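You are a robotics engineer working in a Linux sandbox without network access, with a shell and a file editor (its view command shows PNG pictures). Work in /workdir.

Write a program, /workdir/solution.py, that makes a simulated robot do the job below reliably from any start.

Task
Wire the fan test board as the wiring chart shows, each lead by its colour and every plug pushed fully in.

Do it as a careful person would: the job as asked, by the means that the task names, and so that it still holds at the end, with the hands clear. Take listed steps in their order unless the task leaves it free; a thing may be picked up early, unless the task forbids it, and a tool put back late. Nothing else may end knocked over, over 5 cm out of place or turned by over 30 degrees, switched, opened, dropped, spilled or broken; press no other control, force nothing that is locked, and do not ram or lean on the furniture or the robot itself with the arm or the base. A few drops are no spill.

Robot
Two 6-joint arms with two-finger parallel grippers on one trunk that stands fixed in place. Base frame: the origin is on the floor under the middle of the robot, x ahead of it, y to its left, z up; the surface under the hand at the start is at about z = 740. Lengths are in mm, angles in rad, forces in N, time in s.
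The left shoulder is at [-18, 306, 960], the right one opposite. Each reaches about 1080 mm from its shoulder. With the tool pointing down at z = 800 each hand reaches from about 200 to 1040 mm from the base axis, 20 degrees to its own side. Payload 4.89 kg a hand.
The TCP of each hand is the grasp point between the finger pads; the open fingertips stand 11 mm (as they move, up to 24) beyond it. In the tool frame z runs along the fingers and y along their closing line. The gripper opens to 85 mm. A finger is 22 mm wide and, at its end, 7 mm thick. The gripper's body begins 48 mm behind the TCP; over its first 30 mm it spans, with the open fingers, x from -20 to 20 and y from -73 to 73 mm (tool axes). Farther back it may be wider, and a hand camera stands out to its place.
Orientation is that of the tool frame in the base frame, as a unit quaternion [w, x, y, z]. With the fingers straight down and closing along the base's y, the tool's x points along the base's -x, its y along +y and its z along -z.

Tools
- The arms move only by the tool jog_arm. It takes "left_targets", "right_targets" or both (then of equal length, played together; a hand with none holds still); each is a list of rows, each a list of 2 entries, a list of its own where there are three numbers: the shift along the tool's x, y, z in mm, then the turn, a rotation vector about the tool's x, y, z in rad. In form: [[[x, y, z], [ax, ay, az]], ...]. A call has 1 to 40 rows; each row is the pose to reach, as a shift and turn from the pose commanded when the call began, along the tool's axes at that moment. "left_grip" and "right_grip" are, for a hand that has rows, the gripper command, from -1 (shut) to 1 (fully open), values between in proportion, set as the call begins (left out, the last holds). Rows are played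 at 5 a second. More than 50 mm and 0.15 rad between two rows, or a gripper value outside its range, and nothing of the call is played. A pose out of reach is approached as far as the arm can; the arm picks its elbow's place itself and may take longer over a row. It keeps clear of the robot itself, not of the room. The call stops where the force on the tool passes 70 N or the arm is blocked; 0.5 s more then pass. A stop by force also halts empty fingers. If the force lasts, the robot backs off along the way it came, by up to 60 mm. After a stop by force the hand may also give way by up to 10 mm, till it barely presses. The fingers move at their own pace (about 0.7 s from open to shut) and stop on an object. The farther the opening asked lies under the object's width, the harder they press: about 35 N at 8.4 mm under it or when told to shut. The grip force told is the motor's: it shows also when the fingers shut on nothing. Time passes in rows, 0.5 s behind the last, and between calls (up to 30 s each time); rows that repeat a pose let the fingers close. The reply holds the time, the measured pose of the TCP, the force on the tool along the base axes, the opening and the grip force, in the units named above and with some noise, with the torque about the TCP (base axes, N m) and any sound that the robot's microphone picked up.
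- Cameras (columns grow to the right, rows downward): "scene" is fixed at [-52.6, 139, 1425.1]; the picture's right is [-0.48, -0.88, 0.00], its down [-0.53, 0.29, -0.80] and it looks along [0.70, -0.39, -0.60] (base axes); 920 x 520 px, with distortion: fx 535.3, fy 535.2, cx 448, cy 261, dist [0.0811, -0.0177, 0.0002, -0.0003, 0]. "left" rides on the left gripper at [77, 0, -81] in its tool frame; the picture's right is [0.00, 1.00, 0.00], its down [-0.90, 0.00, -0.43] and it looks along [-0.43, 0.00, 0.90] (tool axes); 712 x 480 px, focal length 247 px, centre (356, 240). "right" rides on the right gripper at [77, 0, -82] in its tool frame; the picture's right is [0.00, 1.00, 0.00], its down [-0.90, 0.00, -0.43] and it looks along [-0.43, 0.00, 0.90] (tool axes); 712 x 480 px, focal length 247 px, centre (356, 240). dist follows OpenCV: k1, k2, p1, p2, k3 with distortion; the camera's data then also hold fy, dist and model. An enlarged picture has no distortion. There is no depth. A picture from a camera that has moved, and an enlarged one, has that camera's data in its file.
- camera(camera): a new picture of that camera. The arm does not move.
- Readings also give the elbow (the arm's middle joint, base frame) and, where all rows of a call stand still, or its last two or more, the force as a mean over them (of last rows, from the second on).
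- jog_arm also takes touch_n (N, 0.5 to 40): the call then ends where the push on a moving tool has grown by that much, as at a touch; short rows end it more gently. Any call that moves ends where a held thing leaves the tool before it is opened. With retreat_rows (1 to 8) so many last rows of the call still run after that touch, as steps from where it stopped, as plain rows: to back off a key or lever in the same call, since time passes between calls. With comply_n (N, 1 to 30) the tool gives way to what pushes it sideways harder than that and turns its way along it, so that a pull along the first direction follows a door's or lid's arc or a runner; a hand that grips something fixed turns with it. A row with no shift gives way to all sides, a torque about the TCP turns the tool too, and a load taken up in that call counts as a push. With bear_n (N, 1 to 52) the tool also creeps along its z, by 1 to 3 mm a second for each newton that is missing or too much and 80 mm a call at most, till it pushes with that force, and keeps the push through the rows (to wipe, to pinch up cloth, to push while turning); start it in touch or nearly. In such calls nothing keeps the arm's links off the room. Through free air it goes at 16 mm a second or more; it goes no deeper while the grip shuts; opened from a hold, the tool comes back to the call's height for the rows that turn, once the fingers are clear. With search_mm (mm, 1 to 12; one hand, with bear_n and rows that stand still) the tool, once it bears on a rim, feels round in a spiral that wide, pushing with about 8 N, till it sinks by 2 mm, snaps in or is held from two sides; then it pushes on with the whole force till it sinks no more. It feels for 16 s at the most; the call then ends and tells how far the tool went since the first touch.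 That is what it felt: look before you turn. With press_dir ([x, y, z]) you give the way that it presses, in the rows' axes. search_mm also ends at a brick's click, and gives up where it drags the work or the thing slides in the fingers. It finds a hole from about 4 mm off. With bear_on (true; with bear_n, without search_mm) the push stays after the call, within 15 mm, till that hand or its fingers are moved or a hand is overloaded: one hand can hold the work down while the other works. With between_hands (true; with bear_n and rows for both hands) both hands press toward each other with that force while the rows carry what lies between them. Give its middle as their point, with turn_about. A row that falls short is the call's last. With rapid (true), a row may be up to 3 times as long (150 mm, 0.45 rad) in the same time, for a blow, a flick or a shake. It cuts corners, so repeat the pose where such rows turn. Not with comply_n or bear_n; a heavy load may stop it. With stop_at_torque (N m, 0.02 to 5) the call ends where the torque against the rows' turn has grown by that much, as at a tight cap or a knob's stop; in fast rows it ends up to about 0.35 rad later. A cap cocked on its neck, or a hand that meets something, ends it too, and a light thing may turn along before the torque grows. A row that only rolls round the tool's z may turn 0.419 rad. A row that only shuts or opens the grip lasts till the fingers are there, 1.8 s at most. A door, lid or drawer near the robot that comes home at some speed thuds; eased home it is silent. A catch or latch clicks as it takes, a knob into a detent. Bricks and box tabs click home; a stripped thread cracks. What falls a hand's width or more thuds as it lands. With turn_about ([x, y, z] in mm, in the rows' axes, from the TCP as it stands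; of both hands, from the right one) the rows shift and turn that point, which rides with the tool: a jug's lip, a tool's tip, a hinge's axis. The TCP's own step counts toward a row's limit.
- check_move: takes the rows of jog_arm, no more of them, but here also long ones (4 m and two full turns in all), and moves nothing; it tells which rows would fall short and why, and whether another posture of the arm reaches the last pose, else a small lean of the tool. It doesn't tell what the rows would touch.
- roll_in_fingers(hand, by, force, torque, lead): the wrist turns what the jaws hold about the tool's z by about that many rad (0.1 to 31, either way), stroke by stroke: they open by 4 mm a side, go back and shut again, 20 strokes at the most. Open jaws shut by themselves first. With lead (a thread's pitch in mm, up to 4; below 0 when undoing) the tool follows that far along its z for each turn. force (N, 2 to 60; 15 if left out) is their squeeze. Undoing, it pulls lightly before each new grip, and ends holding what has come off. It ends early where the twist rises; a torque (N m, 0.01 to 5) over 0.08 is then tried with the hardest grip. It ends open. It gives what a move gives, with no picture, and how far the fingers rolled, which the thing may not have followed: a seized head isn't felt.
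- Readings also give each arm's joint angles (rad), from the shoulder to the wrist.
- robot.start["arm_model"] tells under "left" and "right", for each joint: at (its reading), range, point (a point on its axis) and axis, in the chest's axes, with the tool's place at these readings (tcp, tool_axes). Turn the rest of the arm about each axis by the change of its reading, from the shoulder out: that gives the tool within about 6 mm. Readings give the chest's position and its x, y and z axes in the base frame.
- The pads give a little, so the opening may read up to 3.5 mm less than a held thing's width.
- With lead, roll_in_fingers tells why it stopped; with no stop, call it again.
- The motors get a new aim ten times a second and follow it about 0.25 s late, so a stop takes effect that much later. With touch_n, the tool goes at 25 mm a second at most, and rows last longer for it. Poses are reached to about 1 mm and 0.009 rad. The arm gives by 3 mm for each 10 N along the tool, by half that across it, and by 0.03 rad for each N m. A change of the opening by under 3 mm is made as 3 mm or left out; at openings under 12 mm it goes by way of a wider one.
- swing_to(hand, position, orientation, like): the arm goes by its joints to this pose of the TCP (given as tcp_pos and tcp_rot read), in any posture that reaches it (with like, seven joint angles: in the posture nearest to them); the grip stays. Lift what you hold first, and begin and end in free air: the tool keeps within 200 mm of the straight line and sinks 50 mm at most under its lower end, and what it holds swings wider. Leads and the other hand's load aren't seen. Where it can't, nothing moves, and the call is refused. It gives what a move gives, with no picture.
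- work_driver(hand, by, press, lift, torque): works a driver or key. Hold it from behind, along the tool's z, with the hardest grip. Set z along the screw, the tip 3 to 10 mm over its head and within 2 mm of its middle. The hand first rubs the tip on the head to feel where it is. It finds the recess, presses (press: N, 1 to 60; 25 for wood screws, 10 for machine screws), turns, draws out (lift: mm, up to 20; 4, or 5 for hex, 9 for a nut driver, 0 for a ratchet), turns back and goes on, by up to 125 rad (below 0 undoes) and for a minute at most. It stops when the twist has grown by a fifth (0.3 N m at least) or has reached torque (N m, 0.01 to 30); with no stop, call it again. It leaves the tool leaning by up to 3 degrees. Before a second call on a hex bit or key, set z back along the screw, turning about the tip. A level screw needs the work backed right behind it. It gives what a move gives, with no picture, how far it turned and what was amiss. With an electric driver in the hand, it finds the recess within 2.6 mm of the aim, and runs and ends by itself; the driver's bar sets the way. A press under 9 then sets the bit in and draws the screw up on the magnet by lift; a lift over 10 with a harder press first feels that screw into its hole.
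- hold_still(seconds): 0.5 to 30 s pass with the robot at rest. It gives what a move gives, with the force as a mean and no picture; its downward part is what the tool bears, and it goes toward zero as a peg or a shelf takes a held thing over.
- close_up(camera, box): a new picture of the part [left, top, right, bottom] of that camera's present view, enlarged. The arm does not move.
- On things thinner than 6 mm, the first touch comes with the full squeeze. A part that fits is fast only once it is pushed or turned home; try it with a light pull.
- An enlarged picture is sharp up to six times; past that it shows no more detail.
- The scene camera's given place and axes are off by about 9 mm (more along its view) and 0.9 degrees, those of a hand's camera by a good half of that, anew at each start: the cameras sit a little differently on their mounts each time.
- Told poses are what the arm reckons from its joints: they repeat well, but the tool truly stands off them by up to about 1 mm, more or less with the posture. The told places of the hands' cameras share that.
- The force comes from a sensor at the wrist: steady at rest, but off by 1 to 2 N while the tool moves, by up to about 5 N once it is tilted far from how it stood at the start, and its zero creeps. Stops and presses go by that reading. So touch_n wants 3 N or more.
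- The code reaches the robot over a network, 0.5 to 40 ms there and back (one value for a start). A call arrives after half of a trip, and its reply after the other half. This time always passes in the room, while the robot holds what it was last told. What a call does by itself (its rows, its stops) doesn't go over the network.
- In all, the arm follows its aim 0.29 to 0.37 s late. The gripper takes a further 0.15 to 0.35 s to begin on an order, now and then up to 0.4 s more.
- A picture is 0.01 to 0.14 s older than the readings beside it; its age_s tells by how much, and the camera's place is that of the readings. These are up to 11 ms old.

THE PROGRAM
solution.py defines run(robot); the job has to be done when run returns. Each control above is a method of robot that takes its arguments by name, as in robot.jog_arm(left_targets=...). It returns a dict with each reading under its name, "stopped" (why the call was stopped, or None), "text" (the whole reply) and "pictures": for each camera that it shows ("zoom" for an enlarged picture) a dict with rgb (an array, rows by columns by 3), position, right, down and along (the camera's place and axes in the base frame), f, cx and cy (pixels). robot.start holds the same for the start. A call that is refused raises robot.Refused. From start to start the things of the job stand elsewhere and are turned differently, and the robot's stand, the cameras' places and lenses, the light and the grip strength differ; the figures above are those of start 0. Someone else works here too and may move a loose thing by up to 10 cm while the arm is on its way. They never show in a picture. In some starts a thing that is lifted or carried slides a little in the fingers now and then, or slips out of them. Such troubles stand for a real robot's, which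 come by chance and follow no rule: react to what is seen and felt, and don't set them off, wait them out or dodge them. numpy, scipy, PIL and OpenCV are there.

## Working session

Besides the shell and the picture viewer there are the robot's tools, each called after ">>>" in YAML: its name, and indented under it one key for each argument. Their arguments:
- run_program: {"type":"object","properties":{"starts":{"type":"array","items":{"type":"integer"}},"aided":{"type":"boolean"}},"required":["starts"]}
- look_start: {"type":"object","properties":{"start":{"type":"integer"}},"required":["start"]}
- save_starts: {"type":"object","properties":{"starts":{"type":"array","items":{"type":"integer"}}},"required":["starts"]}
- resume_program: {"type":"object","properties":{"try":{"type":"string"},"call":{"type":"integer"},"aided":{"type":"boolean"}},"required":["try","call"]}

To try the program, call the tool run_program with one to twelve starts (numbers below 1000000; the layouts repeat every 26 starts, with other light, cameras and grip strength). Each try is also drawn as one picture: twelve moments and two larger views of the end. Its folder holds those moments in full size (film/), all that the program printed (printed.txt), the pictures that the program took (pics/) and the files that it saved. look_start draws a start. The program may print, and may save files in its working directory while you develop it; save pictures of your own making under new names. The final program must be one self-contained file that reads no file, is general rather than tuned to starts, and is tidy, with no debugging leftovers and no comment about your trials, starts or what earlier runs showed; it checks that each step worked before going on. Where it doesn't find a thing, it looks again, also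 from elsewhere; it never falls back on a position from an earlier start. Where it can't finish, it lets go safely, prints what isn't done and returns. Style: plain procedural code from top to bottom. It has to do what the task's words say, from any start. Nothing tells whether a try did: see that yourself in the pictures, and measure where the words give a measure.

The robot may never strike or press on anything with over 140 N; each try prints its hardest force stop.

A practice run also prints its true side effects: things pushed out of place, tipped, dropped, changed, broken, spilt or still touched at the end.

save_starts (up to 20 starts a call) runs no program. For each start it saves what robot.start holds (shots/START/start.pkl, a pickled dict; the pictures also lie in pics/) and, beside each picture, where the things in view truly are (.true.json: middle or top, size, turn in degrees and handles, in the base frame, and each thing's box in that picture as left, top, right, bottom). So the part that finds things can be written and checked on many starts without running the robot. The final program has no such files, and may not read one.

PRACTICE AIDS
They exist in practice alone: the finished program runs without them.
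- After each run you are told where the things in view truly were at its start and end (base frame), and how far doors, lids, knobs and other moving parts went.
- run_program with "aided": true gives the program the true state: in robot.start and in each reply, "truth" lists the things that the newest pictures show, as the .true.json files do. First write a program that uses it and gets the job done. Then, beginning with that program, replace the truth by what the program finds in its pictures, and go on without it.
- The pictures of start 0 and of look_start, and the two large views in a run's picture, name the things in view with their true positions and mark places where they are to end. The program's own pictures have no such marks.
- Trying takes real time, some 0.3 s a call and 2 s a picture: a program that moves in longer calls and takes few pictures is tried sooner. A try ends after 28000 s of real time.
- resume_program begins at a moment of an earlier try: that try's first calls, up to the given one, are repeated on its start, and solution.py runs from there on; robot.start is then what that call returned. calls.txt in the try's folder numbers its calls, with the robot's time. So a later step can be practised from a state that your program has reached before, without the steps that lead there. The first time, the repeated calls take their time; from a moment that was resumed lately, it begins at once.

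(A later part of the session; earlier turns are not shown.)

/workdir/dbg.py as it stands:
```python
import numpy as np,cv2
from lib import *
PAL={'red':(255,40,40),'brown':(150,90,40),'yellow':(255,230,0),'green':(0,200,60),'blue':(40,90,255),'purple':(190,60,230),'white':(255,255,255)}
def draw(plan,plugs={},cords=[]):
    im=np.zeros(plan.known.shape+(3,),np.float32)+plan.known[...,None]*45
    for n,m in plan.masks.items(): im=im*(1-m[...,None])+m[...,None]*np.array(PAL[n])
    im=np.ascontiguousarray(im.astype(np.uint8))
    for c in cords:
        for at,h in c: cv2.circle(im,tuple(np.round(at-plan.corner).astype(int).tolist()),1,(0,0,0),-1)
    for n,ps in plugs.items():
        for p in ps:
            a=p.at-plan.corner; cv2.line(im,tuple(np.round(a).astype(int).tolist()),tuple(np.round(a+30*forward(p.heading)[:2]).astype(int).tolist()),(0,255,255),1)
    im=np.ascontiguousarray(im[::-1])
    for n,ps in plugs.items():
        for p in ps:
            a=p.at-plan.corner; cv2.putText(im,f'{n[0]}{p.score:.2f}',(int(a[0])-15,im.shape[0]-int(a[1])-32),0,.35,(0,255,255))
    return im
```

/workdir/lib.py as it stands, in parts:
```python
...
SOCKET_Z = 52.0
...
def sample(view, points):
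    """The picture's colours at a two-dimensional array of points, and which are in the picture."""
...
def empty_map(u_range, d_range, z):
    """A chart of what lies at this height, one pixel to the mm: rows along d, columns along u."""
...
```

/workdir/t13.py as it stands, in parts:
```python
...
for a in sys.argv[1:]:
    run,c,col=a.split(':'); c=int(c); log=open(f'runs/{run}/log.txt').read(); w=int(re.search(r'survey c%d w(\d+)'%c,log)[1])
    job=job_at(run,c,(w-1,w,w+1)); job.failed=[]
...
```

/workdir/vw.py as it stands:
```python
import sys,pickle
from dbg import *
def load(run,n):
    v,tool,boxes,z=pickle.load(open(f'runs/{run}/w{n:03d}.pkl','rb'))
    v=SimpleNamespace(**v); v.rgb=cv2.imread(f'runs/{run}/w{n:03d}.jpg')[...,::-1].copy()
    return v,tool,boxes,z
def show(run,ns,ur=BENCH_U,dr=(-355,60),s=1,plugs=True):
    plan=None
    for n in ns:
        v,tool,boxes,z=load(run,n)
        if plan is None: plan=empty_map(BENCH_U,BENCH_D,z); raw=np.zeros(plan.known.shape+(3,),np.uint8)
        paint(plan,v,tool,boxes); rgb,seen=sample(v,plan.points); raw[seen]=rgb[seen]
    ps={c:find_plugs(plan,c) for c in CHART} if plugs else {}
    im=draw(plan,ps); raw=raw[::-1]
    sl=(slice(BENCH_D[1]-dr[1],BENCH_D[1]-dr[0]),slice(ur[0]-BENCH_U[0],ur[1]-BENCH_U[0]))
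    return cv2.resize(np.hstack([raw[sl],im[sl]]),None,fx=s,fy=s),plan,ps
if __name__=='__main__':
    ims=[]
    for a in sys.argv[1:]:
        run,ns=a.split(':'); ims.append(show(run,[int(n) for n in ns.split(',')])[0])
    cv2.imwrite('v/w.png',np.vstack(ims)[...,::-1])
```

>>> run_program:
  starts: [60,61,62,63,64,65,66,67,68,70,71,72]

```text
start 60: the program ran to its end; ended at 681 s after 340 calls; force stops 0; side effects: none; picture: runs/027_start60/film.png
truly, at the start (base frame, mm): brown test lead middle [750.0, -88.0, 743.0]; brown test plug middle [795.0, -200.0, 746.0], turned -170.0 degrees; brown test plug middle [747.0, -208.0, 746.0], turned -170.0 degrees; blue test lead middle [491.0, -51.0, 743.0]; blue test plug middle [525.0, -167.0, 746.0], turned -175.0 degrees; blue test plug middle [477.0, -171.0, 746.0], turned -175.0 degrees; white test lead middle [930.0, 49.0, 742.0]; white test plug middle [988.0, -57.0, 746.0], turned -163.0 degrees; white test plug middle [942.0, -71.0, 746.0], turned -163.0 degrees; yellow test lead middle [650.0, -23.0, 744.0]; yellow test plug middle [697.0, -142.0, 746.0], turned -165.0 degrees; yellow test plug middle [649.0, -136.0, 746.0], turned -166.0 degrees; red test lead middle [919.0, -95.0, 743.0]; red test plug middle [943.0, -217.0, 746.0], turned 158.0 degrees; red test plug middle [899.0, -199.0, 746.0], turned 158.0 degrees; green test lead middle [578.0, -2.0, 744.0]
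truly, at the end (base frame, mm): brown test lead middle [800.0, -149.0, 765.0]; brown test plug middle [832.0, -263.0, 792.0], turned -180.0 degrees; brown test plug middle [776.0, -263.0, 792.0], turned -180.0 degrees; blue test lead middle [713.0, -148.0, 767.0]; blue test plug middle [742.0, -263.0, 792.0], turned -180.0 degrees; blue test plug middle [686.0, -263.0, 792.0], turned 180.0 degrees; white test lead middle [760.0, -206.0, 790.0]; white test plug middle [934.0, -262.0, 792.0], turned -179.0 degrees; white test plug middle [584.0, -263.0, 792.0], turned 179.0 degrees; yellow test lead middle [746.0, -180.0, 776.0]; yellow test plug middle [900.0, -263.0, 792.0], turned -179.0 degrees; yellow test plug middle [618.0, -263.0, 792.0], turned -179.0 degrees; red test lead middle [748.0, -160.0, 774.0]; red test plug middle [866.0, -263.0, 792.0], turned -180.0 degrees; red test plug middle [652.0, -263.0, 792.0], turned 179.0 degrees; green test lead middle [540.0, -182.0, 775.0]
All 14 plugs are seated.

start 61: the program ran to its end; ended at 656 s after 338 calls; force stops 0; side effects: none; picture: runs/027_start61/film.png
truly, at the start (base frame, mm): brown test lead middle [776.0, -163.0, 743.0]; brown test plug middle [737.0, -277.0, 746.0], turned 150.0 degrees; brown test plug middle [695.0, -253.0, 746.0], turned 149.0 degrees; blue test lead middle [480.0, -209.0, 743.0]; blue test plug middle [449.0, -326.0, 746.0], turned 153.0 degrees; blue test plug middle [406.0, -305.0, 746.0], turned 153.0 degrees; white test lead middle [883.0, -215.0, 743.0]; white test plug middle [955.0, -312.0, 746.0], turned -155.0 degrees; white test plug middle [912.0, -333.0, 746.0], turned -155.0 degrees; yellow test lead middle [629.0, -119.0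, 744.0]; yellow test plug middle [641.0, -242.0, 746.0], turned 172.0 degrees; yellow test plug middle [572.0, -229.0, 746.0], turned 165.0 degrees; red test lead middle [770.0, -125.0, 745.0]; red test plug middle [830.0, -231.0, 746.0], turned -163.0 degrees; red test plug middle [783.0, -246.0, 746.0], turned -163.0 degrees; green test lead middle [576.0, -210.0, 743.0]
truly, at the end (base frame, mm): brown test lead middle [759.0, -250.0, 765.0]; brown test plug middle [782.0, -364.0, 792.0], turned 180.0 degrees; brown test plug middle [726.0, -363.0, 792.0], turned 180.0 degrees; blue test lead middle [655.0, -249.0, 768.0]; blue test plug middle [692.0, -364.0, 792.0], turned 180.0 degrees; blue test plug middle [636.0, -364.0, 792.0], turned -180.0 degrees; white test lead middle [709.0, -306.0, 790.0]; white test plug middle [883.0, -364.0, 792.0], turned -179.0 degrees; white test plug middle [534.0, -363.0, 792.0], turned 179.0 degrees; yellow test lead middle [710.0, -274.0, 775.0]; yellow test plug middle [850.0, -363.0, 792.0], turned -179.0 degrees; yellow test plug middle [568.0, -363.0, 792.0], turned 180.0 degrees; red test lead middle [709.0, -260.0, 768.0]; red test plug middle [816.0, -364.0, 792.0], turned -180.0 degrees; red test plug middle [602.0, -363.0, 792.0], turned 179.0 degrees; green test lead middle [447.0, -252.0, 765.0]
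All 14 plugs are seated.

start 62: the program ran to its end; ended at 732 s after 356 calls; force stops 0; side effects: none; picture: runs/027_start62/film.png
truly, at the start (base frame, mm): brown test lead middle [775.0, -19.0, 744.0]; brown test plug middle [783.0, -140.0, 746.0], turned 172.0 degrees; brown test plug middle [736.0, -133.0, 746.0], turned 172.0 degrees; blue test lead middle [477.0, -83.0, 743.0]; blue test plug middle [530.0, -192.0, 746.0], turned -166.0 degrees; blue test plug middle [483.0, -204.0, 746.0], turned -166.0 degrees; white test lead middle [1035.0, -126.0, 743.0]; white test plug middle [1076.0, -239.0, 746.0], turned -172.0 degrees; white test plug middle [1028.0, -246.0, 746.0], turned -172.0 degrees; yellow test lead middle [730.0, -92.0, 743.0]; yellow test plug middle [734.0, -213.0, 746.0], turned 171.0 degrees; yellow test plug middle [687.0, -205.0, 746.0], turned 171.0 degrees; red test lead middle [875.0, 6.0, 742.0]; red test plug middle [886.0, -114.0, 746.0], turned 174.0 degrees; red test plug middle [838.0, -109.0, 746.0], turned 174.0 degrees; green test lead middle [620.0, -153.0, 743.0]
truly, at the end (base frame, mm): brown test lead middle [853.0, -199.0, 766.0]; brown test plug middle [882.0, -313.0, 792.0], turned 180.0 degrees; brown test plug middle [826.0, -313.0, 792.0], turned 180.0 degrees; blue test lead middle [759.0, -198.0, 770.0]; blue test plug middle [792.0, -313.0, 792.0], turned 180.0 degrees; blue test plug middle [736.0, -313.0, 792.0], turned 180.0 degrees; white test lead middle [809.0, -255.0, 792.0]; white test plug middle [984.0, -313.0, 792.0], turned -179.0 degrees; white test plug middle [635.0, -313.0, 792.0], turned 178.0 degrees; yellow test lead middle [809.0, -225.0, 770.0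]; yellow test plug middle [950.0, -313.0, 792.0], turned -179.0 degrees; yellow test plug middle [668.0, -313.0, 792.0], turned 179.0 degrees; red test lead middle [803.0, -212.0, 772.0]; red test plug middle [916.0, -313.0, 792.0], turned -180.0 degrees; red test plug middle [702.0, -312.0, 792.0], turned 180.0 degrees; green test lead middle [540.0, -200.0, 770.0]
All 14 plugs are seated.

start 63: the program ran to its end; ended at 601 s after 309 calls; force stops 0; side effects: none; picture: runs/027_start63/film.png
truly, at the start (base frame, mm): brown test lead middle [871.0, -152.0, 743.0]; brown test plug middle [878.0, -272.0, 746.0], turned 172.0 degrees; brown test plug middle [831.0, -266.0, 746.0], turned 172.0 degrees; blue test lead middle [526.0, -184.0, 743.0]; blue test plug middle [565.0, -298.0, 746.0], turned -172.0 degrees; blue test plug middle [518.0, -305.0, 746.0], turned -172.0 degrees; white test lead middle [982.0, -90.0, 743.0]; white test plug middle [991.0, -210.0, 746.0], turned 173.0 degrees; white test plug middle [944.0, -204.0, 746.0], turned 173.0 degrees; yellow test lead middle [722.0, -193.0, 743.0]; yellow test plug middle [780.0, -292.0, 746.0], turned -165.0 degrees; yellow test plug middle [738.0, -318.0, 746.0], turned -165.0 degrees; red test lead middle [920.0, -190.0, 746.0]; red test plug middle [967.0, -298.0, 746.0], turned -165.0 degrees; red test plug middle [920.0, -311.0, 746.0], turned -165.0 degrees; green test lead middle [653.0, -152.0, 758.0]
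truly, at the end (base frame, mm): brown test lead middle [838.0, -250.0, 766.0]; brown test plug middle [882.0, -364.0, 792.0], turned -180.0 degrees; brown test plug middle [826.0, -362.0, 792.0], turned -180.0 degrees; blue test lead middle [764.0, -248.0, 770.0]; blue test plug middle [792.0, -364.0, 792.0], turned -180.0 degrees; blue test plug middle [736.0, -364.0, 792.0], turned 180.0 degrees; white test lead middle [810.0, -306.0, 791.0]; white test plug middle [984.0, -363.0, 792.0], turned -179.0 degrees; white test plug middle [634.0, -363.0, 792.0], turned 178.0 degrees; yellow test lead middle [809.0, -273.0, 776.0]; yellow test plug middle [950.0, -363.0, 792.0], turned -179.0 degrees; yellow test plug middle [668.0, -364.0, 792.0], turned 179.0 degrees; red test lead middle [812.0, -259.0, 769.0]; red test plug middle [916.0, -364.0, 792.0], turned -180.0 degrees; red test plug middle [702.0, -364.0, 792.0], turned 180.0 degrees; green test lead middle [537.0, -250.0, 771.0]
All 14 plugs are seated.

start 64: the program ran to its end; ended at 628 s after 314 calls; force stops 0; side effects: none; picture: runs/027_start64/film.png
truly, at the start (base frame, mm): brown test lead middle [776.0, -211.0, 743.0]; brown test plug middle [733.0, -336.0, 746.0], turned 157.0 degrees; brown test plug middle [701.0, -289.0, 746.0], turned 157.0 degrees; blue test lead middle [378.0, -198.0, 743.0]; blue test plug middle [429.0, -308.0, 746.0], turned -167.0 degrees; blue test plug middle [382.0, -319.0, 746.0], turned -167.0 degrees; white test lead middle [991.0, -322.0, 743.0]; white test plug middle [987.0, -442.0, 746.0], turned 166.0 degrees; white test plug middle [940.0, -431.0, 746.0], turned 166.0 degrees; yellow test lead middle [606.0, -205.0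, 743.0]; yellow test plug middle [649.0, -325.0, 746.0], turned -170.0 degrees; yellow test plug middle [607.0, -316.0, 746.0], turned -164.0 degrees; red test lead middle [849.0, -220.0, 756.0]; red test plug middle [877.0, -338.0, 746.0], turned -43.0 degrees; red test plug middle [827.0, -333.0, 746.0], turned -93.0 degrees; green test lead middle [530.0, -241.0, 758.0]
truly, at the end (base frame, mm): brown test lead middle [750.0, -299.0, 766.0]; brown test plug middle [782.0, -413.0, 792.0], turned -180.0 degrees; brown test plug middle [726.0, -414.0, 792.0], turned -180.0 degrees; blue test lead middle [661.0, -298.0, 767.0]; blue test plug middle [692.0, -412.0, 792.0], turned -180.0 degrees; blue test plug middle [636.0, -414.0, 792.0], turned -180.0 degrees; white test lead middle [709.0, -353.0, 787.0]; white test plug middle [883.0, -413.0, 792.0], turned -179.0 degrees; white test plug middle [534.0, -413.0, 792.0], turned 178.0 degrees; yellow test lead middle [709.0, -327.0, 766.0]; yellow test plug middle [850.0, -412.0, 792.0], turned -179.0 degrees; yellow test plug middle [568.0, -413.0, 792.0], turned 179.0 degrees; red test lead middle [708.0, -307.0, 782.0]; red test plug middle [816.0, -413.0, 792.0], turned -180.0 degrees; red test plug middle [602.0, -413.0, 792.0], turned 161.0 degrees; green test lead middle [437.0, -300.0, 771.0]
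All 14 plugs are seated.

start 65: the program ran to its end; ended at 632 s after 320 calls; force stops 0; side effects: none; picture: runs/027_start65/film.png
truly, at the start (base frame, mm): brown test lead middle [847.0, -42.0, 743.0]; brown test plug middle [810.0, -162.0, 746.0], turned 154.0 degrees; brown test plug middle [774.0, -131.0, 746.0], turned 157.0 degrees; blue test lead middle [422.0, -57.0, 743.0]; blue test plug middle [495.0, -153.0, 746.0], turned -155.0 degrees; blue test plug middle [452.0, -174.0, 746.0], turned -155.0 degrees; white test lead middle [970.0, -165.0, 743.0]; white test plug middle [1055.0, -249.0, 746.0], turned -143.0 degrees; white test plug middle [1017.0, -278.0, 746.0], turned -143.0 degrees; yellow test lead middle [717.0, -65.0, 743.0]; yellow test plug middle [696.0, -184.0, 746.0], turned 159.0 degrees; yellow test plug middle [652.0, -167.0, 746.0], turned 159.0 degrees; red test lead middle [865.0, -42.0, 746.0]; red test plug middle [905.0, -151.0, 746.0], turned -177.0 degrees; red test plug middle [866.0, -167.0, 746.0], turned -171.0 degrees; green test lead middle [537.0, -74.0, 743.0]
truly, at the end (base frame, mm): brown test lead middle [801.0, -148.0, 767.0]; brown test plug middle [832.0, -263.0, 792.0], turned -180.0 degrees; brown test plug middle [776.0, -262.0, 792.0], turned -180.0 degrees; blue test lead middle [711.0, -148.0, 768.0]; blue test plug middle [742.0, -263.0, 792.0], turned -180.0 degrees; blue test plug middle [686.0, -263.0, 792.0], turned -180.0 degrees; white test lead middle [759.0, -206.0, 790.0]; white test plug middle [934.0, -263.0, 792.0], turned -179.0 degrees; white test plug middle [585.0, -263.0, 792.0], turned 178.0 degrees; yellow test lead middle [759.0, -177.0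, 767.0]; yellow test plug middle [900.0, -263.0, 792.0], turned -179.0 degrees; yellow test plug middle [618.0, -262.0, 792.0], turned 180.0 degrees; red test lead middle [760.0, -158.0, 775.0]; red test plug middle [866.0, -263.0, 792.0], turned -179.0 degrees; red test plug middle [652.0, -263.0, 792.0], turned 148.0 degrees; green test lead middle [487.0, -150.0, 771.0]
All 14 plugs are seated.

start 66: the program ran to its end; ended at 621 s after 306 calls; force stops 0; side effects: none; picture: runs/027_start66/film.png
truly, at the start (base frame, mm): brown test lead middle [671.0, 382.0, 743.0]; brown test plug middle [772.0, 315.0, 746.0], turned -135.0 degrees; brown test plug middle [739.0, 281.0, 746.0], turned -135.0 degrees; blue test lead middle [421.0, 232.0, 743.0]; blue test plug middle [538.0, 198.0, 746.0], turned -118.0 degrees; blue test plug middle [515.0, 156.0, 746.0], turned -118.0 degrees; white test lead middle [935.0, 503.0, 743.0]; white test plug middle [989.0, 395.0, 746.0], turned -165.0 degrees; white test plug middle [943.0, 382.0, 746.0], turned -165.0 degrees; yellow test lead middle [617.0, 277.0, 743.0]; yellow test plug middle [711.0, 202.0, 746.0], turned -140.0 degrees; yellow test plug middle [674.0, 171.0, 746.0], turned -140.0 degrees; red test lead middle [792.0, 495.0, 743.0]; red test plug middle [843.0, 385.0, 746.0], turned -167.0 degrees; red test plug middle [796.0, 374.0, 746.0], turned -167.0 degrees; green test lead middle [505.0, 129.0, 744.0]
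truly, at the end (base frame, mm): brown test lead middle [737.0, 314.0, 765.0]; brown test plug middle [845.0, 261.0, 792.0], turned -135.0 degrees; brown test plug middle [805.0, 222.0, 792.0], turned -135.0 degrees; blue test lead middle [660.0, 211.0, 770.0]; blue test plug middle [782.0, 197.0, 792.0], turned -135.0 degrees; blue test plug middle [741.0, 158.0, 792.0], turned -134.0 degrees; white test lead middle [752.0, 250.0, 791.0]; white test plug middle [917.0, 333.0, 792.0], turned -134.0 degrees; white test plug middle [670.0, 85.0, 792.0], turned -136.0 degrees; yellow test lead middle [730.0, 273.0, 774.0]; yellow test plug middle [892.0, 309.0, 792.0], turned -134.0 degrees; yellow test plug middle [694.0, 110.0, 792.0], turned -136.0 degrees; red test lead middle [719.0, 282.0, 773.0]; red test plug middle [869.0, 285.0, 792.0], turned -135.0 degrees; red test plug middle [718.0, 133.0, 792.0], turned -135.0 degrees; green test lead middle [563.0, 114.0, 769.0]
All 14 plugs are seated.

start 67: the program ran to its end; ended at 741 s after 351 calls; force stops 0; side effects: none; picture: runs/027_start67/film.png
truly, at the start (base frame, mm): brown test lead middle [740.0, -10.0, 745.0]; brown test plug middle [811.0, -110.0, 746.0], turned -156.0 degrees; brown test plug middle [767.0, -126.0, 746.0], turned -156.0 degrees; blue test lead middle [478.0, -22.0, 743.0]; blue test plug middle [481.0, -143.0, 746.0], turned 170.0 degrees; blue test plug middle [433.0, -134.0, 746.0], turned 170.0 degrees; white test lead middle [1001.0, -73.0, 743.0]; white test plug middle [1006.0, -194.0, 746.0], turned 171.0 degrees; white test plug middle [959.0, -186.0, 746.0], turned 171.0 degrees; yellow test lead middle [742.0, -59.0, 743.0]; yellow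 test plug middle [693.0, -171.0, 746.0], turned 144.0 degrees; yellow test plug middle [655.0, -141.0, 746.0], turned 150.0 degrees; red test lead middle [852.0, -25.0, 743.0]; red test plug middle [931.0, -117.0, 746.0], turned -148.0 degrees; red test plug middle [889.0, -140.0, 746.0], turned -151.0 degrees; green test lead middle [588.0, -44.0, 743.0]
truly, at the end (base frame, mm): brown test lead middle [793.0, -150.0, 765.0]; brown test plug middle [832.0, -263.0, 792.0], turned -180.0 degrees; brown test plug middle [776.0, -263.0, 792.0], turned -180.0 degrees; blue test lead middle [714.0, -147.0, 768.0]; blue test plug middle [742.0, -262.0, 792.0], turned 180.0 degrees; blue test plug middle [686.0, -263.0, 792.0], turned 180.0 degrees; white test lead middle [760.0, -205.0, 790.0]; white test plug middle [934.0, -263.0, 792.0], turned -179.0 degrees; white test plug middle [585.0, -263.0, 792.0], turned 178.0 degrees; yellow test lead middle [759.0, -174.0, 774.0]; yellow test plug middle [900.0, -263.0, 792.0], turned -179.0 degrees; yellow test plug middle [618.0, -263.0, 792.0], turned 179.0 degrees; red test lead middle [758.0, -157.0, 774.0]; red test plug middle [866.0, -263.0, 792.0], turned -179.0 degrees; red test plug middle [652.0, -263.0, 792.0], turned 180.0 degrees; green test lead middle [487.0, -149.0, 771.0]
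All 14 plugs are seated.

start 68: the program ran to its end; ended at 923 s after 435 calls; force stops 0; side effects: none; picture: runs/027_start68/film.png
truly, at the start (base frame, mm): brown test lead middle [881.0, -58.0, 743.0]; brown test plug middle [848.0, -172.0, 746.0], turned 150.0 degrees; brown test plug middle [807.0, -155.0, 746.0], turned 154.0 degrees; blue test lead middle [568.0, -64.0, 744.0]; blue test plug middle [557.0, -185.0, 746.0], turned 164.0 degrees; blue test plug middle [511.0, -171.0, 746.0], turned 165.0 degrees; white test lead middle [1053.0, -77.0, 743.0]; white test plug middle [1098.0, -189.0, 746.0], turned -170.0 degrees; white test plug middle [1051.0, -197.0, 746.0], turned -170.0 degrees; yellow test lead middle [657.0, -129.0, 743.0]; yellow test plug middle [739.0, -214.0, 746.0], turned -150.0 degrees; yellow test plug middle [701.0, -244.0, 746.0], turned -148.0 degrees; red test lead middle [927.0, -144.0, 744.0]; red test plug middle [987.0, -250.0, 746.0], turned -161.0 degrees; red test plug middle [941.0, -264.0, 746.0], turned -161.0 degrees; green test lead middle [602.0, -91.0, 744.0]
truly, at the end (base frame, mm): brown test lead middle [847.0, -199.0, 766.0]; brown test plug middle [882.0, -313.0, 792.0], turned -180.0 degrees; brown test plug middle [826.0, -313.0, 792.0], turned -180.0 degrees; blue test lead middle [765.0, -197.0, 769.0]; blue test plug middle [792.0, -312.0, 792.0], turned -180.0 degrees; blue test plug middle [736.0, -313.0, 792.0], turned -180.0 degrees; white test lead middle [809.0, -254.0, 792.0]; white test plug middle [983.0, -312.0, 792.0], turned -179.0 degrees; white test plug middle [635.0, -313.0, 792.0], turned 179.0 degrees; yellow test lead middle [809.0, -223.0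, 776.0]; yellow test plug middle [950.0, -313.0, 792.0], turned -179.0 degrees; yellow test plug middle [668.0, -312.0, 792.0], turned 179.0 degrees; red test lead middle [810.0, -209.0, 776.0]; red test plug middle [702.0, -313.0, 792.0], turned 0.0 degrees; red test plug middle [916.0, -313.0, 792.0], turned 1.0 degrees; green test lead middle [526.0, -205.0, 775.0]
All 14 plugs are seated.

start 70: the program ran to its end; ended at 878 s after 428 calls; force stops 0; side effects: none; picture: runs/027_start70/film.png
truly, at the start (base frame, mm): brown test lead middle [763.0, -129.0, 743.0]; brown test plug middle [808.0, -242.0, 746.0], turned -170.0 degrees; brown test plug middle [760.0, -250.0, 746.0], turned -170.0 degrees; blue test lead middle [504.0, -215.0, 744.0]; blue test plug middle [512.0, -331.0, 746.0], turned 179.0 degrees; blue test plug middle [464.0, -330.0, 746.0], turned 179.0 degrees; white test lead middle [985.0, -120.0, 743.0]; white test plug middle [990.0, -241.0, 746.0], turned 171.0 degrees; white test plug middle [942.0, -233.0, 746.0], turned 170.0 degrees; yellow test lead middle [675.0, -119.0, 743.0]; yellow test plug middle [685.0, -240.0, 746.0], turned 173.0 degrees; yellow test plug middle [637.0, -234.0, 746.0], turned 173.0 degrees; red test lead middle [919.0, -205.0, 743.0]; red test plug middle [966.0, -317.0, 746.0], turned -170.0 degrees; red test plug middle [919.0, -326.0, 746.0], turned -169.0 degrees; green test lead middle [583.0, -126.0, 743.0]
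truly, at the end (base frame, mm): brown test lead middle [803.0, -249.0, 767.0]; brown test plug middle [832.0, -363.0, 792.0], turned -180.0 degrees; brown test plug middle [776.0, -364.0, 792.0], turned -180.0 degrees; blue test lead middle [723.0, -251.0, 766.0]; blue test plug middle [742.0, -364.0, 792.0], turned -180.0 degrees; blue test plug middle [686.0, -364.0, 792.0], turned -180.0 degrees; white test lead middle [758.0, -307.0, 793.0]; white test plug middle [933.0, -363.0, 792.0], turned -178.0 degrees; white test plug middle [584.0, -363.0, 792.0], turned 179.0 degrees; yellow test lead middle [755.0, -277.0, 768.0]; yellow test plug middle [900.0, -363.0, 792.0], turned -179.0 degrees; yellow test plug middle [618.0, -364.0, 792.0], turned 179.0 degrees; red test lead middle [758.0, -261.0, 774.0]; red test plug middle [866.0, -364.0, 792.0], turned -180.0 degrees; red test plug middle [652.0, -363.0, 792.0], turned 180.0 degrees; green test lead middle [487.0, -250.0, 770.0]
All 14 plugs are seated.

start 71: the program ran to its end; ended at 969 s after 480 calls; force stops 0; side effects: none; picture: runs/027_start71/film.png
truly, at the start (base frame, mm): brown test lead middle [800.0, -97.0, 743.0]; brown test plug middle [830.0, -214.0, 746.0], turned -177.0 degrees; brown test plug middle [782.0, -217.0, 746.0], turned -177.0 degrees; blue test lead middle [445.0, -78.0, 743.0]; blue test plug middle [492.0, -189.0, 746.0], turned -168.0 degrees; blue test plug middle [445.0, -199.0, 746.0], turned -168.0 degrees; white test lead middle [998.0, -177.0, 743.0]; white test plug middle [1071.0, -274.0, 746.0], turned -154.0 degrees; white test plug middle [1027.0, -294.0, 746.0], turned -157.0 degrees; yellow test lead middle [700.0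, -158.0, 743.0]; yellow test plug middle [747.0, -269.0, 746.0], turned -169.0 degrees; yellow test plug middle [700.0, -279.0, 746.0], turned -169.0 degrees; red test lead middle [911.0, -108.0, 756.0]; red test plug middle [896.0, -222.0, 746.0], turned 47.0 degrees; red test plug middle [871.0, -220.0, 746.0], turned 7.0 degrees; green test lead middle [608.0, -119.0, 743.0]
truly, at the end (base frame, mm): brown test lead middle [761.0, -214.0, 765.0]; brown test plug middle [832.0, -313.0, 792.0], turned -179.0 degrees; brown test plug middle [776.0, -314.0, 792.0], turned -180.0 degrees; blue test lead middle [714.0, -200.0, 763.0]; blue test plug middle [742.0, -314.0, 792.0], turned -180.0 degrees; blue test plug middle [686.0, -314.0, 792.0], turned 180.0 degrees; white test lead middle [760.0, -256.0, 790.0]; white test plug middle [934.0, -314.0, 792.0], turned -179.0 degrees; white test plug middle [584.0, -313.0, 792.0], turned 179.0 degrees; yellow test lead middle [755.0, -227.0, 769.0]; yellow test plug middle [900.0, -313.0, 792.0], turned -180.0 degrees; yellow test plug middle [618.0, -314.0, 792.0], turned 179.0 degrees; red test lead middle [764.0, -229.0, 779.0]; red test plug middle [866.0, -314.0, 792.0], turned 1.0 degrees; red test plug middle [652.0, -314.0, 792.0], turned -1.0 degrees; green test lead middle [488.0, -200.0, 768.0]
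All 14 plugs are seated.

start 72: the program ran to its end; ended at 691 s after 345 calls; force stops 0; side effects: none; picture: runs/027_start72/film.png
truly, at the start (base frame, mm): brown test lead middle [682.0, 610.0, 743.0]; brown test plug middle [759.0, 521.0, 746.0], turned -149.0 degrees; brown test plug middle [722.0, 493.0, 746.0], turned -152.0 degrees; blue test lead middle [481.0, 398.0, 745.0]; blue test plug middle [530.0, 286.0, 746.0], turned -161.0 degrees; blue test plug middle [494.0, 282.0, 746.0], turned -162.0 degrees; white test lead middle [817.0, 830.0, 743.0]; white test plug middle [855.0, 716.0, 746.0], turned -173.0 degrees; white test plug middle [808.0, 710.0, 746.0], turned -173.0 degrees; yellow test lead middle [567.0, 492.0, 743.0]; yellow test plug middle [681.0, 452.0, 746.0], turned -121.0 degrees; yellow test plug middle [656.0, 410.0, 746.0], turned -121.0 degrees; red test lead middle [762.0, 642.0, 744.0]; red test plug middle [874.0, 601.0, 746.0], turned -120.0 degrees; red test plug middle [851.0, 558.0, 746.0], turned -122.0 degrees; green test lead middle [518.0, 365.0, 743.0]
truly, at the end (base frame, mm): brown test lead middle [745.0, 534.0, 766.0]; brown test plug middle [845.0, 473.0, 792.0], turned -135.0 degrees; brown test plug middle [806.0, 433.0, 792.0], turned -135.0 degrees; blue test lead middle [680.0, 471.0, 767.0]; blue test plug middle [782.0, 409.0, 792.0], turned -135.0 degrees; blue test plug middle [742.0, 369.0, 792.0], turned -135.0 degrees; white test lead middle [752.0, 462.0, 790.0]; white test plug middle [917.0, 545.0, 792.0], turned -134.0 degrees; white test plug middle [670.0, 298.0, 792.0], turned -136.0 degrees; yellow test lead middle [733.0, 481.0, 765.0]; yellow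 test plug middle [893.0, 521.0, 792.0], turned -135.0 degrees; yellow test plug middle [694.0, 322.0, 792.0], turned -136.0 degrees; red test lead middle [719.0, 495.0, 773.0]; red test plug middle [869.0, 497.0, 792.0], turned -135.0 degrees; red test plug middle [718.0, 346.0, 792.0], turned -136.0 degrees; green test lead middle [520.0, 309.0, 770.0]
All 14 plugs are seated.
```

```bash
cd /workdir; grep -l -E "leant|blocked|REFUSED|Traceback|thud" runs/02[4-7]*/log.txt; for s in 60 61 62 63 64 65 66 67 68 70 71 72; do echo "== $s $(grep ROW runs/027_start$s/log.txt | tail -1 | cut -c1-110)"; python lg.py 027_start$s | grep -E "LAY|STOP|FAILED|unconf|EMPTY|REFUSED|push False" | grep -v "touch_n: 3.5" | cut -c1-165; done
```

```text
runs/024_start58/log.txt
runs/027_start71/log.txt
== 60  677.2 ROW w 48 [0.7, -0.5, -0.2, -0.2, -0.1, -0.7, -0.5, 0.9, 0.1, 0.3, -1.5, -1.0, -0.5, -1.1]
 511.1 mv STOP bear_n: 12 at [383.4, -32.9, 82.0] to F [0.1, -0.6, -0.1] op 12.0 the right: [0.2, -2.3, 6.1] | SANK | ok h 13 3.9/20 rise7.2 L-3.5 -0.5/8 0.8/16 1.2/
== 61  651.8 ROW w 48 [-0.7, 0.7, 0.5, -0.3, 0.1, -1.4, -0.7, 0.3, 0.4, 0.3, -1.4, 0.2, -0.4, -1.2]
 292.2 mv STOP bear_n: 12 at [33.7, -33.8, 72.7] to F [1.3, -0.2, 3.1] op 11.8 the right: [0.5, -0.9, -1.9] | SANK | ok h 7 6.8/7 rise-1.5 L0.0 9.2/9 12.5/11
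== 62  727.9 ROW w 54 [-0.2, -0.2, 0.1, -1.1, -0.6, -0.8, -0.5, 0.0, 1.0, 0.1, -1.3, -0.2, -0.8, -1.2]
 393.2 FAILED SUPPLY L
 421.3 mv STOP touch_n: 9.0 at [162.9, -52.5, 104.1] to [158.0, -47.5, 76.9] F [4.4, 0.5, -2.9] op 12.4 TOUCH
 574.5 mv STOP bear_n: 12 at [247.4, -33.0, 77.3] to F [0.2, -0.9, -0.7] op 12.0 the right: [0.8, -3.2, 3.8] | SANK | ok h 13 5.5/20 rise4.7 L-1.8 4.3/5 7.6/8 9.1/13
 587.2 LAY white [(-42 -82 h9 s0.97), (-90 -89 h9 s0.97)] c284 w44 | lay lift [-26.0, -145.0] to [299.0, -181.0] cost 4.95 | landed [(311 -113 h-11 s0.99), (88 -170 
== 63  597.2 ROW w 48 [0.3, 0.0, 0.0, -1.7, 0.9, -1.7, -1.0, -0.7, -0.4, -0.3, -2.2, -0.9, -1.6, -1.2]
 62.5 LAY brown [(84 -80 h31 s0.86)] c32 w5 | lay lift [105.0, -113.0] to [138.0, -165.0] cost 1.67 | landed [(94 -118 h49 s0.91)]
== 64  624.1 ROW w 48 [-0.5, 1.3, 0.8, -0.2, -0.3, 0.1, -0.9, 0.0, 0.7, 0.5, -3.8, -1.2, 0.6, -1.3]
== 65  628.2 ROW w 48 [-0.2, -0.3, -0.2, -0.7, 0.7, -1.5, -0.9, -0.2, 1.4, 0.5, -0.8, -0.7, 0.7, -0.8]
 484.5 LAY white [(-119 -29 h37 s0.98), (-81 -0 h36 s0.96)] c246 w38
 492.9 unconfirmed 1060 True right hand would fall short: row 29.. (row 29: joint 3 at its end (1 is at the shoulder); short by 29.0 mm and 0.209 rad; another postur
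== 66  615.9 ROW w 48 [-0.8, 0.4, -1.0, -0.4, -0.4, -1.2, 0.6, -0.5, 0.3, -0.3, 0.1, -0.7, 0.2, -1.1]
== 67  737.2 ROW w 54 [-0.3, -0.9, 0.2, -1.7, -1.3, -0.3, 0.0, -0.0, 1.0, 0.0, 0.2, -0.0, 0.1, -0.2]
 460.2 mv STOP touch_n: 9.0 at [372.1, -127.5, 100.6] to [508.0, -47.2, 73.8] F [1.8, -0.8, 1.1] op 0.0 the held thing left the tool
 564.0 mv STOP touch_n: 9.0 at [97.0, -140.4, 110.4] to [313.3, -214.5, 111.9] F [1.2, -0.6, 1.1] op 0.0 the held thing left the tool
 574.5 SEAT white n2 c276 w44 | (72 -115 h-27 s0.92) MOTOR LOW tilt 0.22 slide 0 wd 10 cost 0.97 | push False h 13 3.1/25 delta [-1.4, 5.6, 7.3] F [-1.0, -25.0, -2.0
== 68  918.9 ROW w 69 [0.2, -1.2, -1.1, -2.1, -1.2, 0.1, -0.5, -0.0, 1.0, 0.2, -0.1, 0.1, 0.2, 0.1]
 370.5 mv STOP bear_n: 12 at [471.5, -17.6, 81.4] to F [1.1, -0.8, 0.0] op 12.1 the right: [1.8, -25.7, 4.8] | SANK | push False h 8 0.4/20 rise6.8 L0.0 26.6/12 26.8
 446.9 LAY red [(-4 -77 h20 s0.94), (42 -63 h20 s0.66)] c213 w35 | lay lift [17.0, -132.0] to [309.0, -260.0] cost 3.12 | landed [(323 -199 h-15 s0.95), (136 -145 h2
 538.6 mv STOP bear_n: 12 at [282.6, -31.9, 71.5] to F [1.6, -0.6, 0.4] op 12.1 the right: [-1.2, -7.8, -3.1] | SANK | ok h 10 0.5/20 rise-2.0 L0.0 8.3/9 10.3/16 13.
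 587.0 LAY green [(321 -129 h-50 s0.80), (306 -117 h-15 s0.75)] c274 w44 | lay drag [279.0, -213.0] to [551.0, -275.0] cost 4.39 | landed [(485 -203 h18 s0.89), (282
 682.6 FAILED MOTOR MAIN
 735.1 LAY white [(-67 -130 h10 s0.98), (-115 -139 h10 s0.98)] c350 w56 | lay drag [-30.0, -319.0] to [117.0, -315.0] cost 9.23
== 70  873.9 ROW w 67 [0.7, 0.4, 0.1, -0.6, -0.1, -1.0, -0.3, 1.0, 0.1, 0.1, -0.7, -0.3, -0.4, -0.1]
 59.9 mv STOP bear_n: 12 at [103.2, -30.3, 75.0] to F [-1.2, -3.2, 0.4] op 12.0 the right: [-1.8, -8.2, 0.9] | SANK | ok h 1 0.6/17 rise1.9 L0.0 9.3/10 9.5/18 9.9/26
 540.5 FAILED MOTOR LOW
 568.6 FAILED MOTOR LOW
 572.5 LAY white [(108 -74 h-48 s0.68)] c281 w45 | lay lift [79.0, -128.0] to [121.0, -222.0] cost 1.32 | landed [(176 -219 h-95 s0.99)]
 658.5 mv STOP bear_n: 12 at [349.5, -35.0, 78.9] to F [0.6, -1.0, 0.1] op 12.0 the right: [0.8, -2.9, 3.7] | SANK | ok h 13 1.2/23 rise4.7 L-2.2 0.1/6 2.4/11 3.1/21
 690.9 LAY green [(373 -130 h-9 s0.81), (358 -131 h-15 s0.78)] c330 w51 | lay lift [366.0, -209.0] to [606.0, -248.0] cost 3.13 | landed [(597 -164 h9 s0.89), (406 -
 763.9 FAILED MOTOR MAIN
 823.8 FAILED MOTOR MAIN
== 71  964.7 ROW w 72 [-0.8, -0.6, -0.9, -0.5, -1.4, -1.2, -0.7, -0.8, -0.3, -0.6, -1.9, -0.5, 0.2, 0.4]
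 5.7 mv STOP opening: 22 at [-5.9, -24.1, 377.1] to [254.0, -127.7, 241.3] F [0.0, 0.4, -0.3] op 21.5 the right forearm leant on something, up to 56 N | hardest pres
 6.8 mv STOP opening: 22 at [6.2, -23.4, 375.2] to [291.7, -122.0, 241.3] F [-0.3, -0.0, -0.1] op 21.5 the right forearm leant on something, up to 51 N | hardest pre
 8.6 mv STOP opening: 22 at [4.2, -13.4, 376.8] to [216.3, -122.0, 241.3] F [-0.1, -0.0, -0.4] op 21.5 the right forearm leant on something, up to 69 N | hardest pre
 10.5 mv STOP opening: 22 at [4.3, -7.8, 374.5] to [254.0, -176.0, 292.0] F [0.0, 0.0, -0.3] op 21.5 the right forearm leant on something, up to 51 N | hardest press
 12.6 mv STOP opening: 22 at [17.9, -6.6, 370.8] to [254.0, -127.7, 241.3] F [-0.4, 0.2, -0.2] op 21.5 the right forearm leant on something, up to 58 N | hardest pre
 14.4 mv STOP opening: 22 at [11.1, 0.4, 370.0] to [291.7, -122.0, 241.3] F [-0.1, -0.1, 0.2] op 21.5 the right forearm leant on something, up to 58 N | hardest pres
 16.3 mv STOP opening: 22 at [12.3, 6.2, 365.6] to [216.3, -122.0, 241.3] F [-0.3, -0.3, 0.0] op 21.5 the right forearm leant on something, up to 32 N | hardest pres
 18.2 mv STOP opening: 22 at [14.0, 9.1, 363.4] to [254.0, -176.0, 292.0] F [-0.0, 0.1, -0.1] op 21.5 the right forearm leant on something, up to 55 N | hardest pres
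 80.2 LAY brown [(81 -94 h38 s0.94)] c55 w5 | lay lift [107.0, -126.0] to [118.0, -219.0] cost 1.08 | landed [(86 -226 h106 s0.69)]
 473.2 LAY red [(36 -104 h-4 s0.92), (60 -106 h-15 s0.86)] c244 w35 | lay lift [39.0, -80.0] to [-42.0, -81.0] cost 8.49 | landed [(-23 -84 h53 s0.92), (67 -44 h0 s0
 540.4 FAILED MOTOR HIGH
 605.3 FAILED SWITCH 3
 611.6 SEAT red n1 c310 w47 | (24 -79 h76 s0.89) SWITCH 3 tilt 0.22 lean 0.25 cost 1.04 | push False h 12 6.3/11 delta [-2.8, 8.0, 1.9] F [-1.0, -11.0, 1.0]
 698.4 FAILED SWITCH 3
 727.0 FAILED SWITCH 3
 734.5 LAY red [(51 -114 h109 s0.85)] c363 w56 | lay lift [28.0, -121.0] to [93.0, -234.0] cost 2.20 | landed [(91 -204 h157 s0.85)]
 812.8 mv STOP bear_n: 12 at [67.6, -30.5, 78.1] to F [0.6, -0.6, -1.1] op 11.8 the right: [1.3, -3.1, 5.4] | hardest press of base, trunk or arm so far: 67 N | stop
== 72  686.7 ROW w 54 [-0.4, -0.1, -0.0, -0.5, -0.5, -1.0, -0.7, -0.7, 0.3, 0.6, -1.5, -1.2, 0.2, -1.4]
 464.8 LAY green [(316 -24 h-20 s0.70)] c232 w37 | lay drag [335.0, -166.0] to [471.0, -200.0] cost 4.31 | landed [(305 -158 h73 s0.86)]
```

```bash
cd /workdir && cat > rowpic.py <<'E'
from vw import *
import re
# rowpic.py RUN ... : the last row check of each run, seen from above at the sockets' height
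ims=[]
for run in sys.argv[1:]:
    w=int(re.findall(r'ROW w (\d+)',open(f'runs/{run}/log.txt').read())[-1]); plan=empty_map((-30,540),(-75,12),SOCKET_Z); raw=np.zeros(plan.known.shape+(3,),np.uint8)
    for n,(a,b) in zip((w-2,w-1,w),((-30,175),(175,365),(365,540))):
        rgb,seen=sample(load(run,n)[0],plan.points); m=seen&(plan.points[...,0]>=a)&(plan.points[...,0]<b); raw[m]=rgb[m]
    im=cv2.resize(np.ascontiguousarray(raw[::-1]),None,fx=2.4,fy=2.4,interpolation=cv2.INTER_CUBIC); cv2.putText(im,run,(4,im.shape[0]-6),0,.5,(255,0,255),1); ims.append(im)
cv2.imwrite('v/w.png',np.vstack(ims)[...,::-1])
E
python rowpic.py 024_start49 027_start68 027_start71 027_start65
```

```text
(no output)
```

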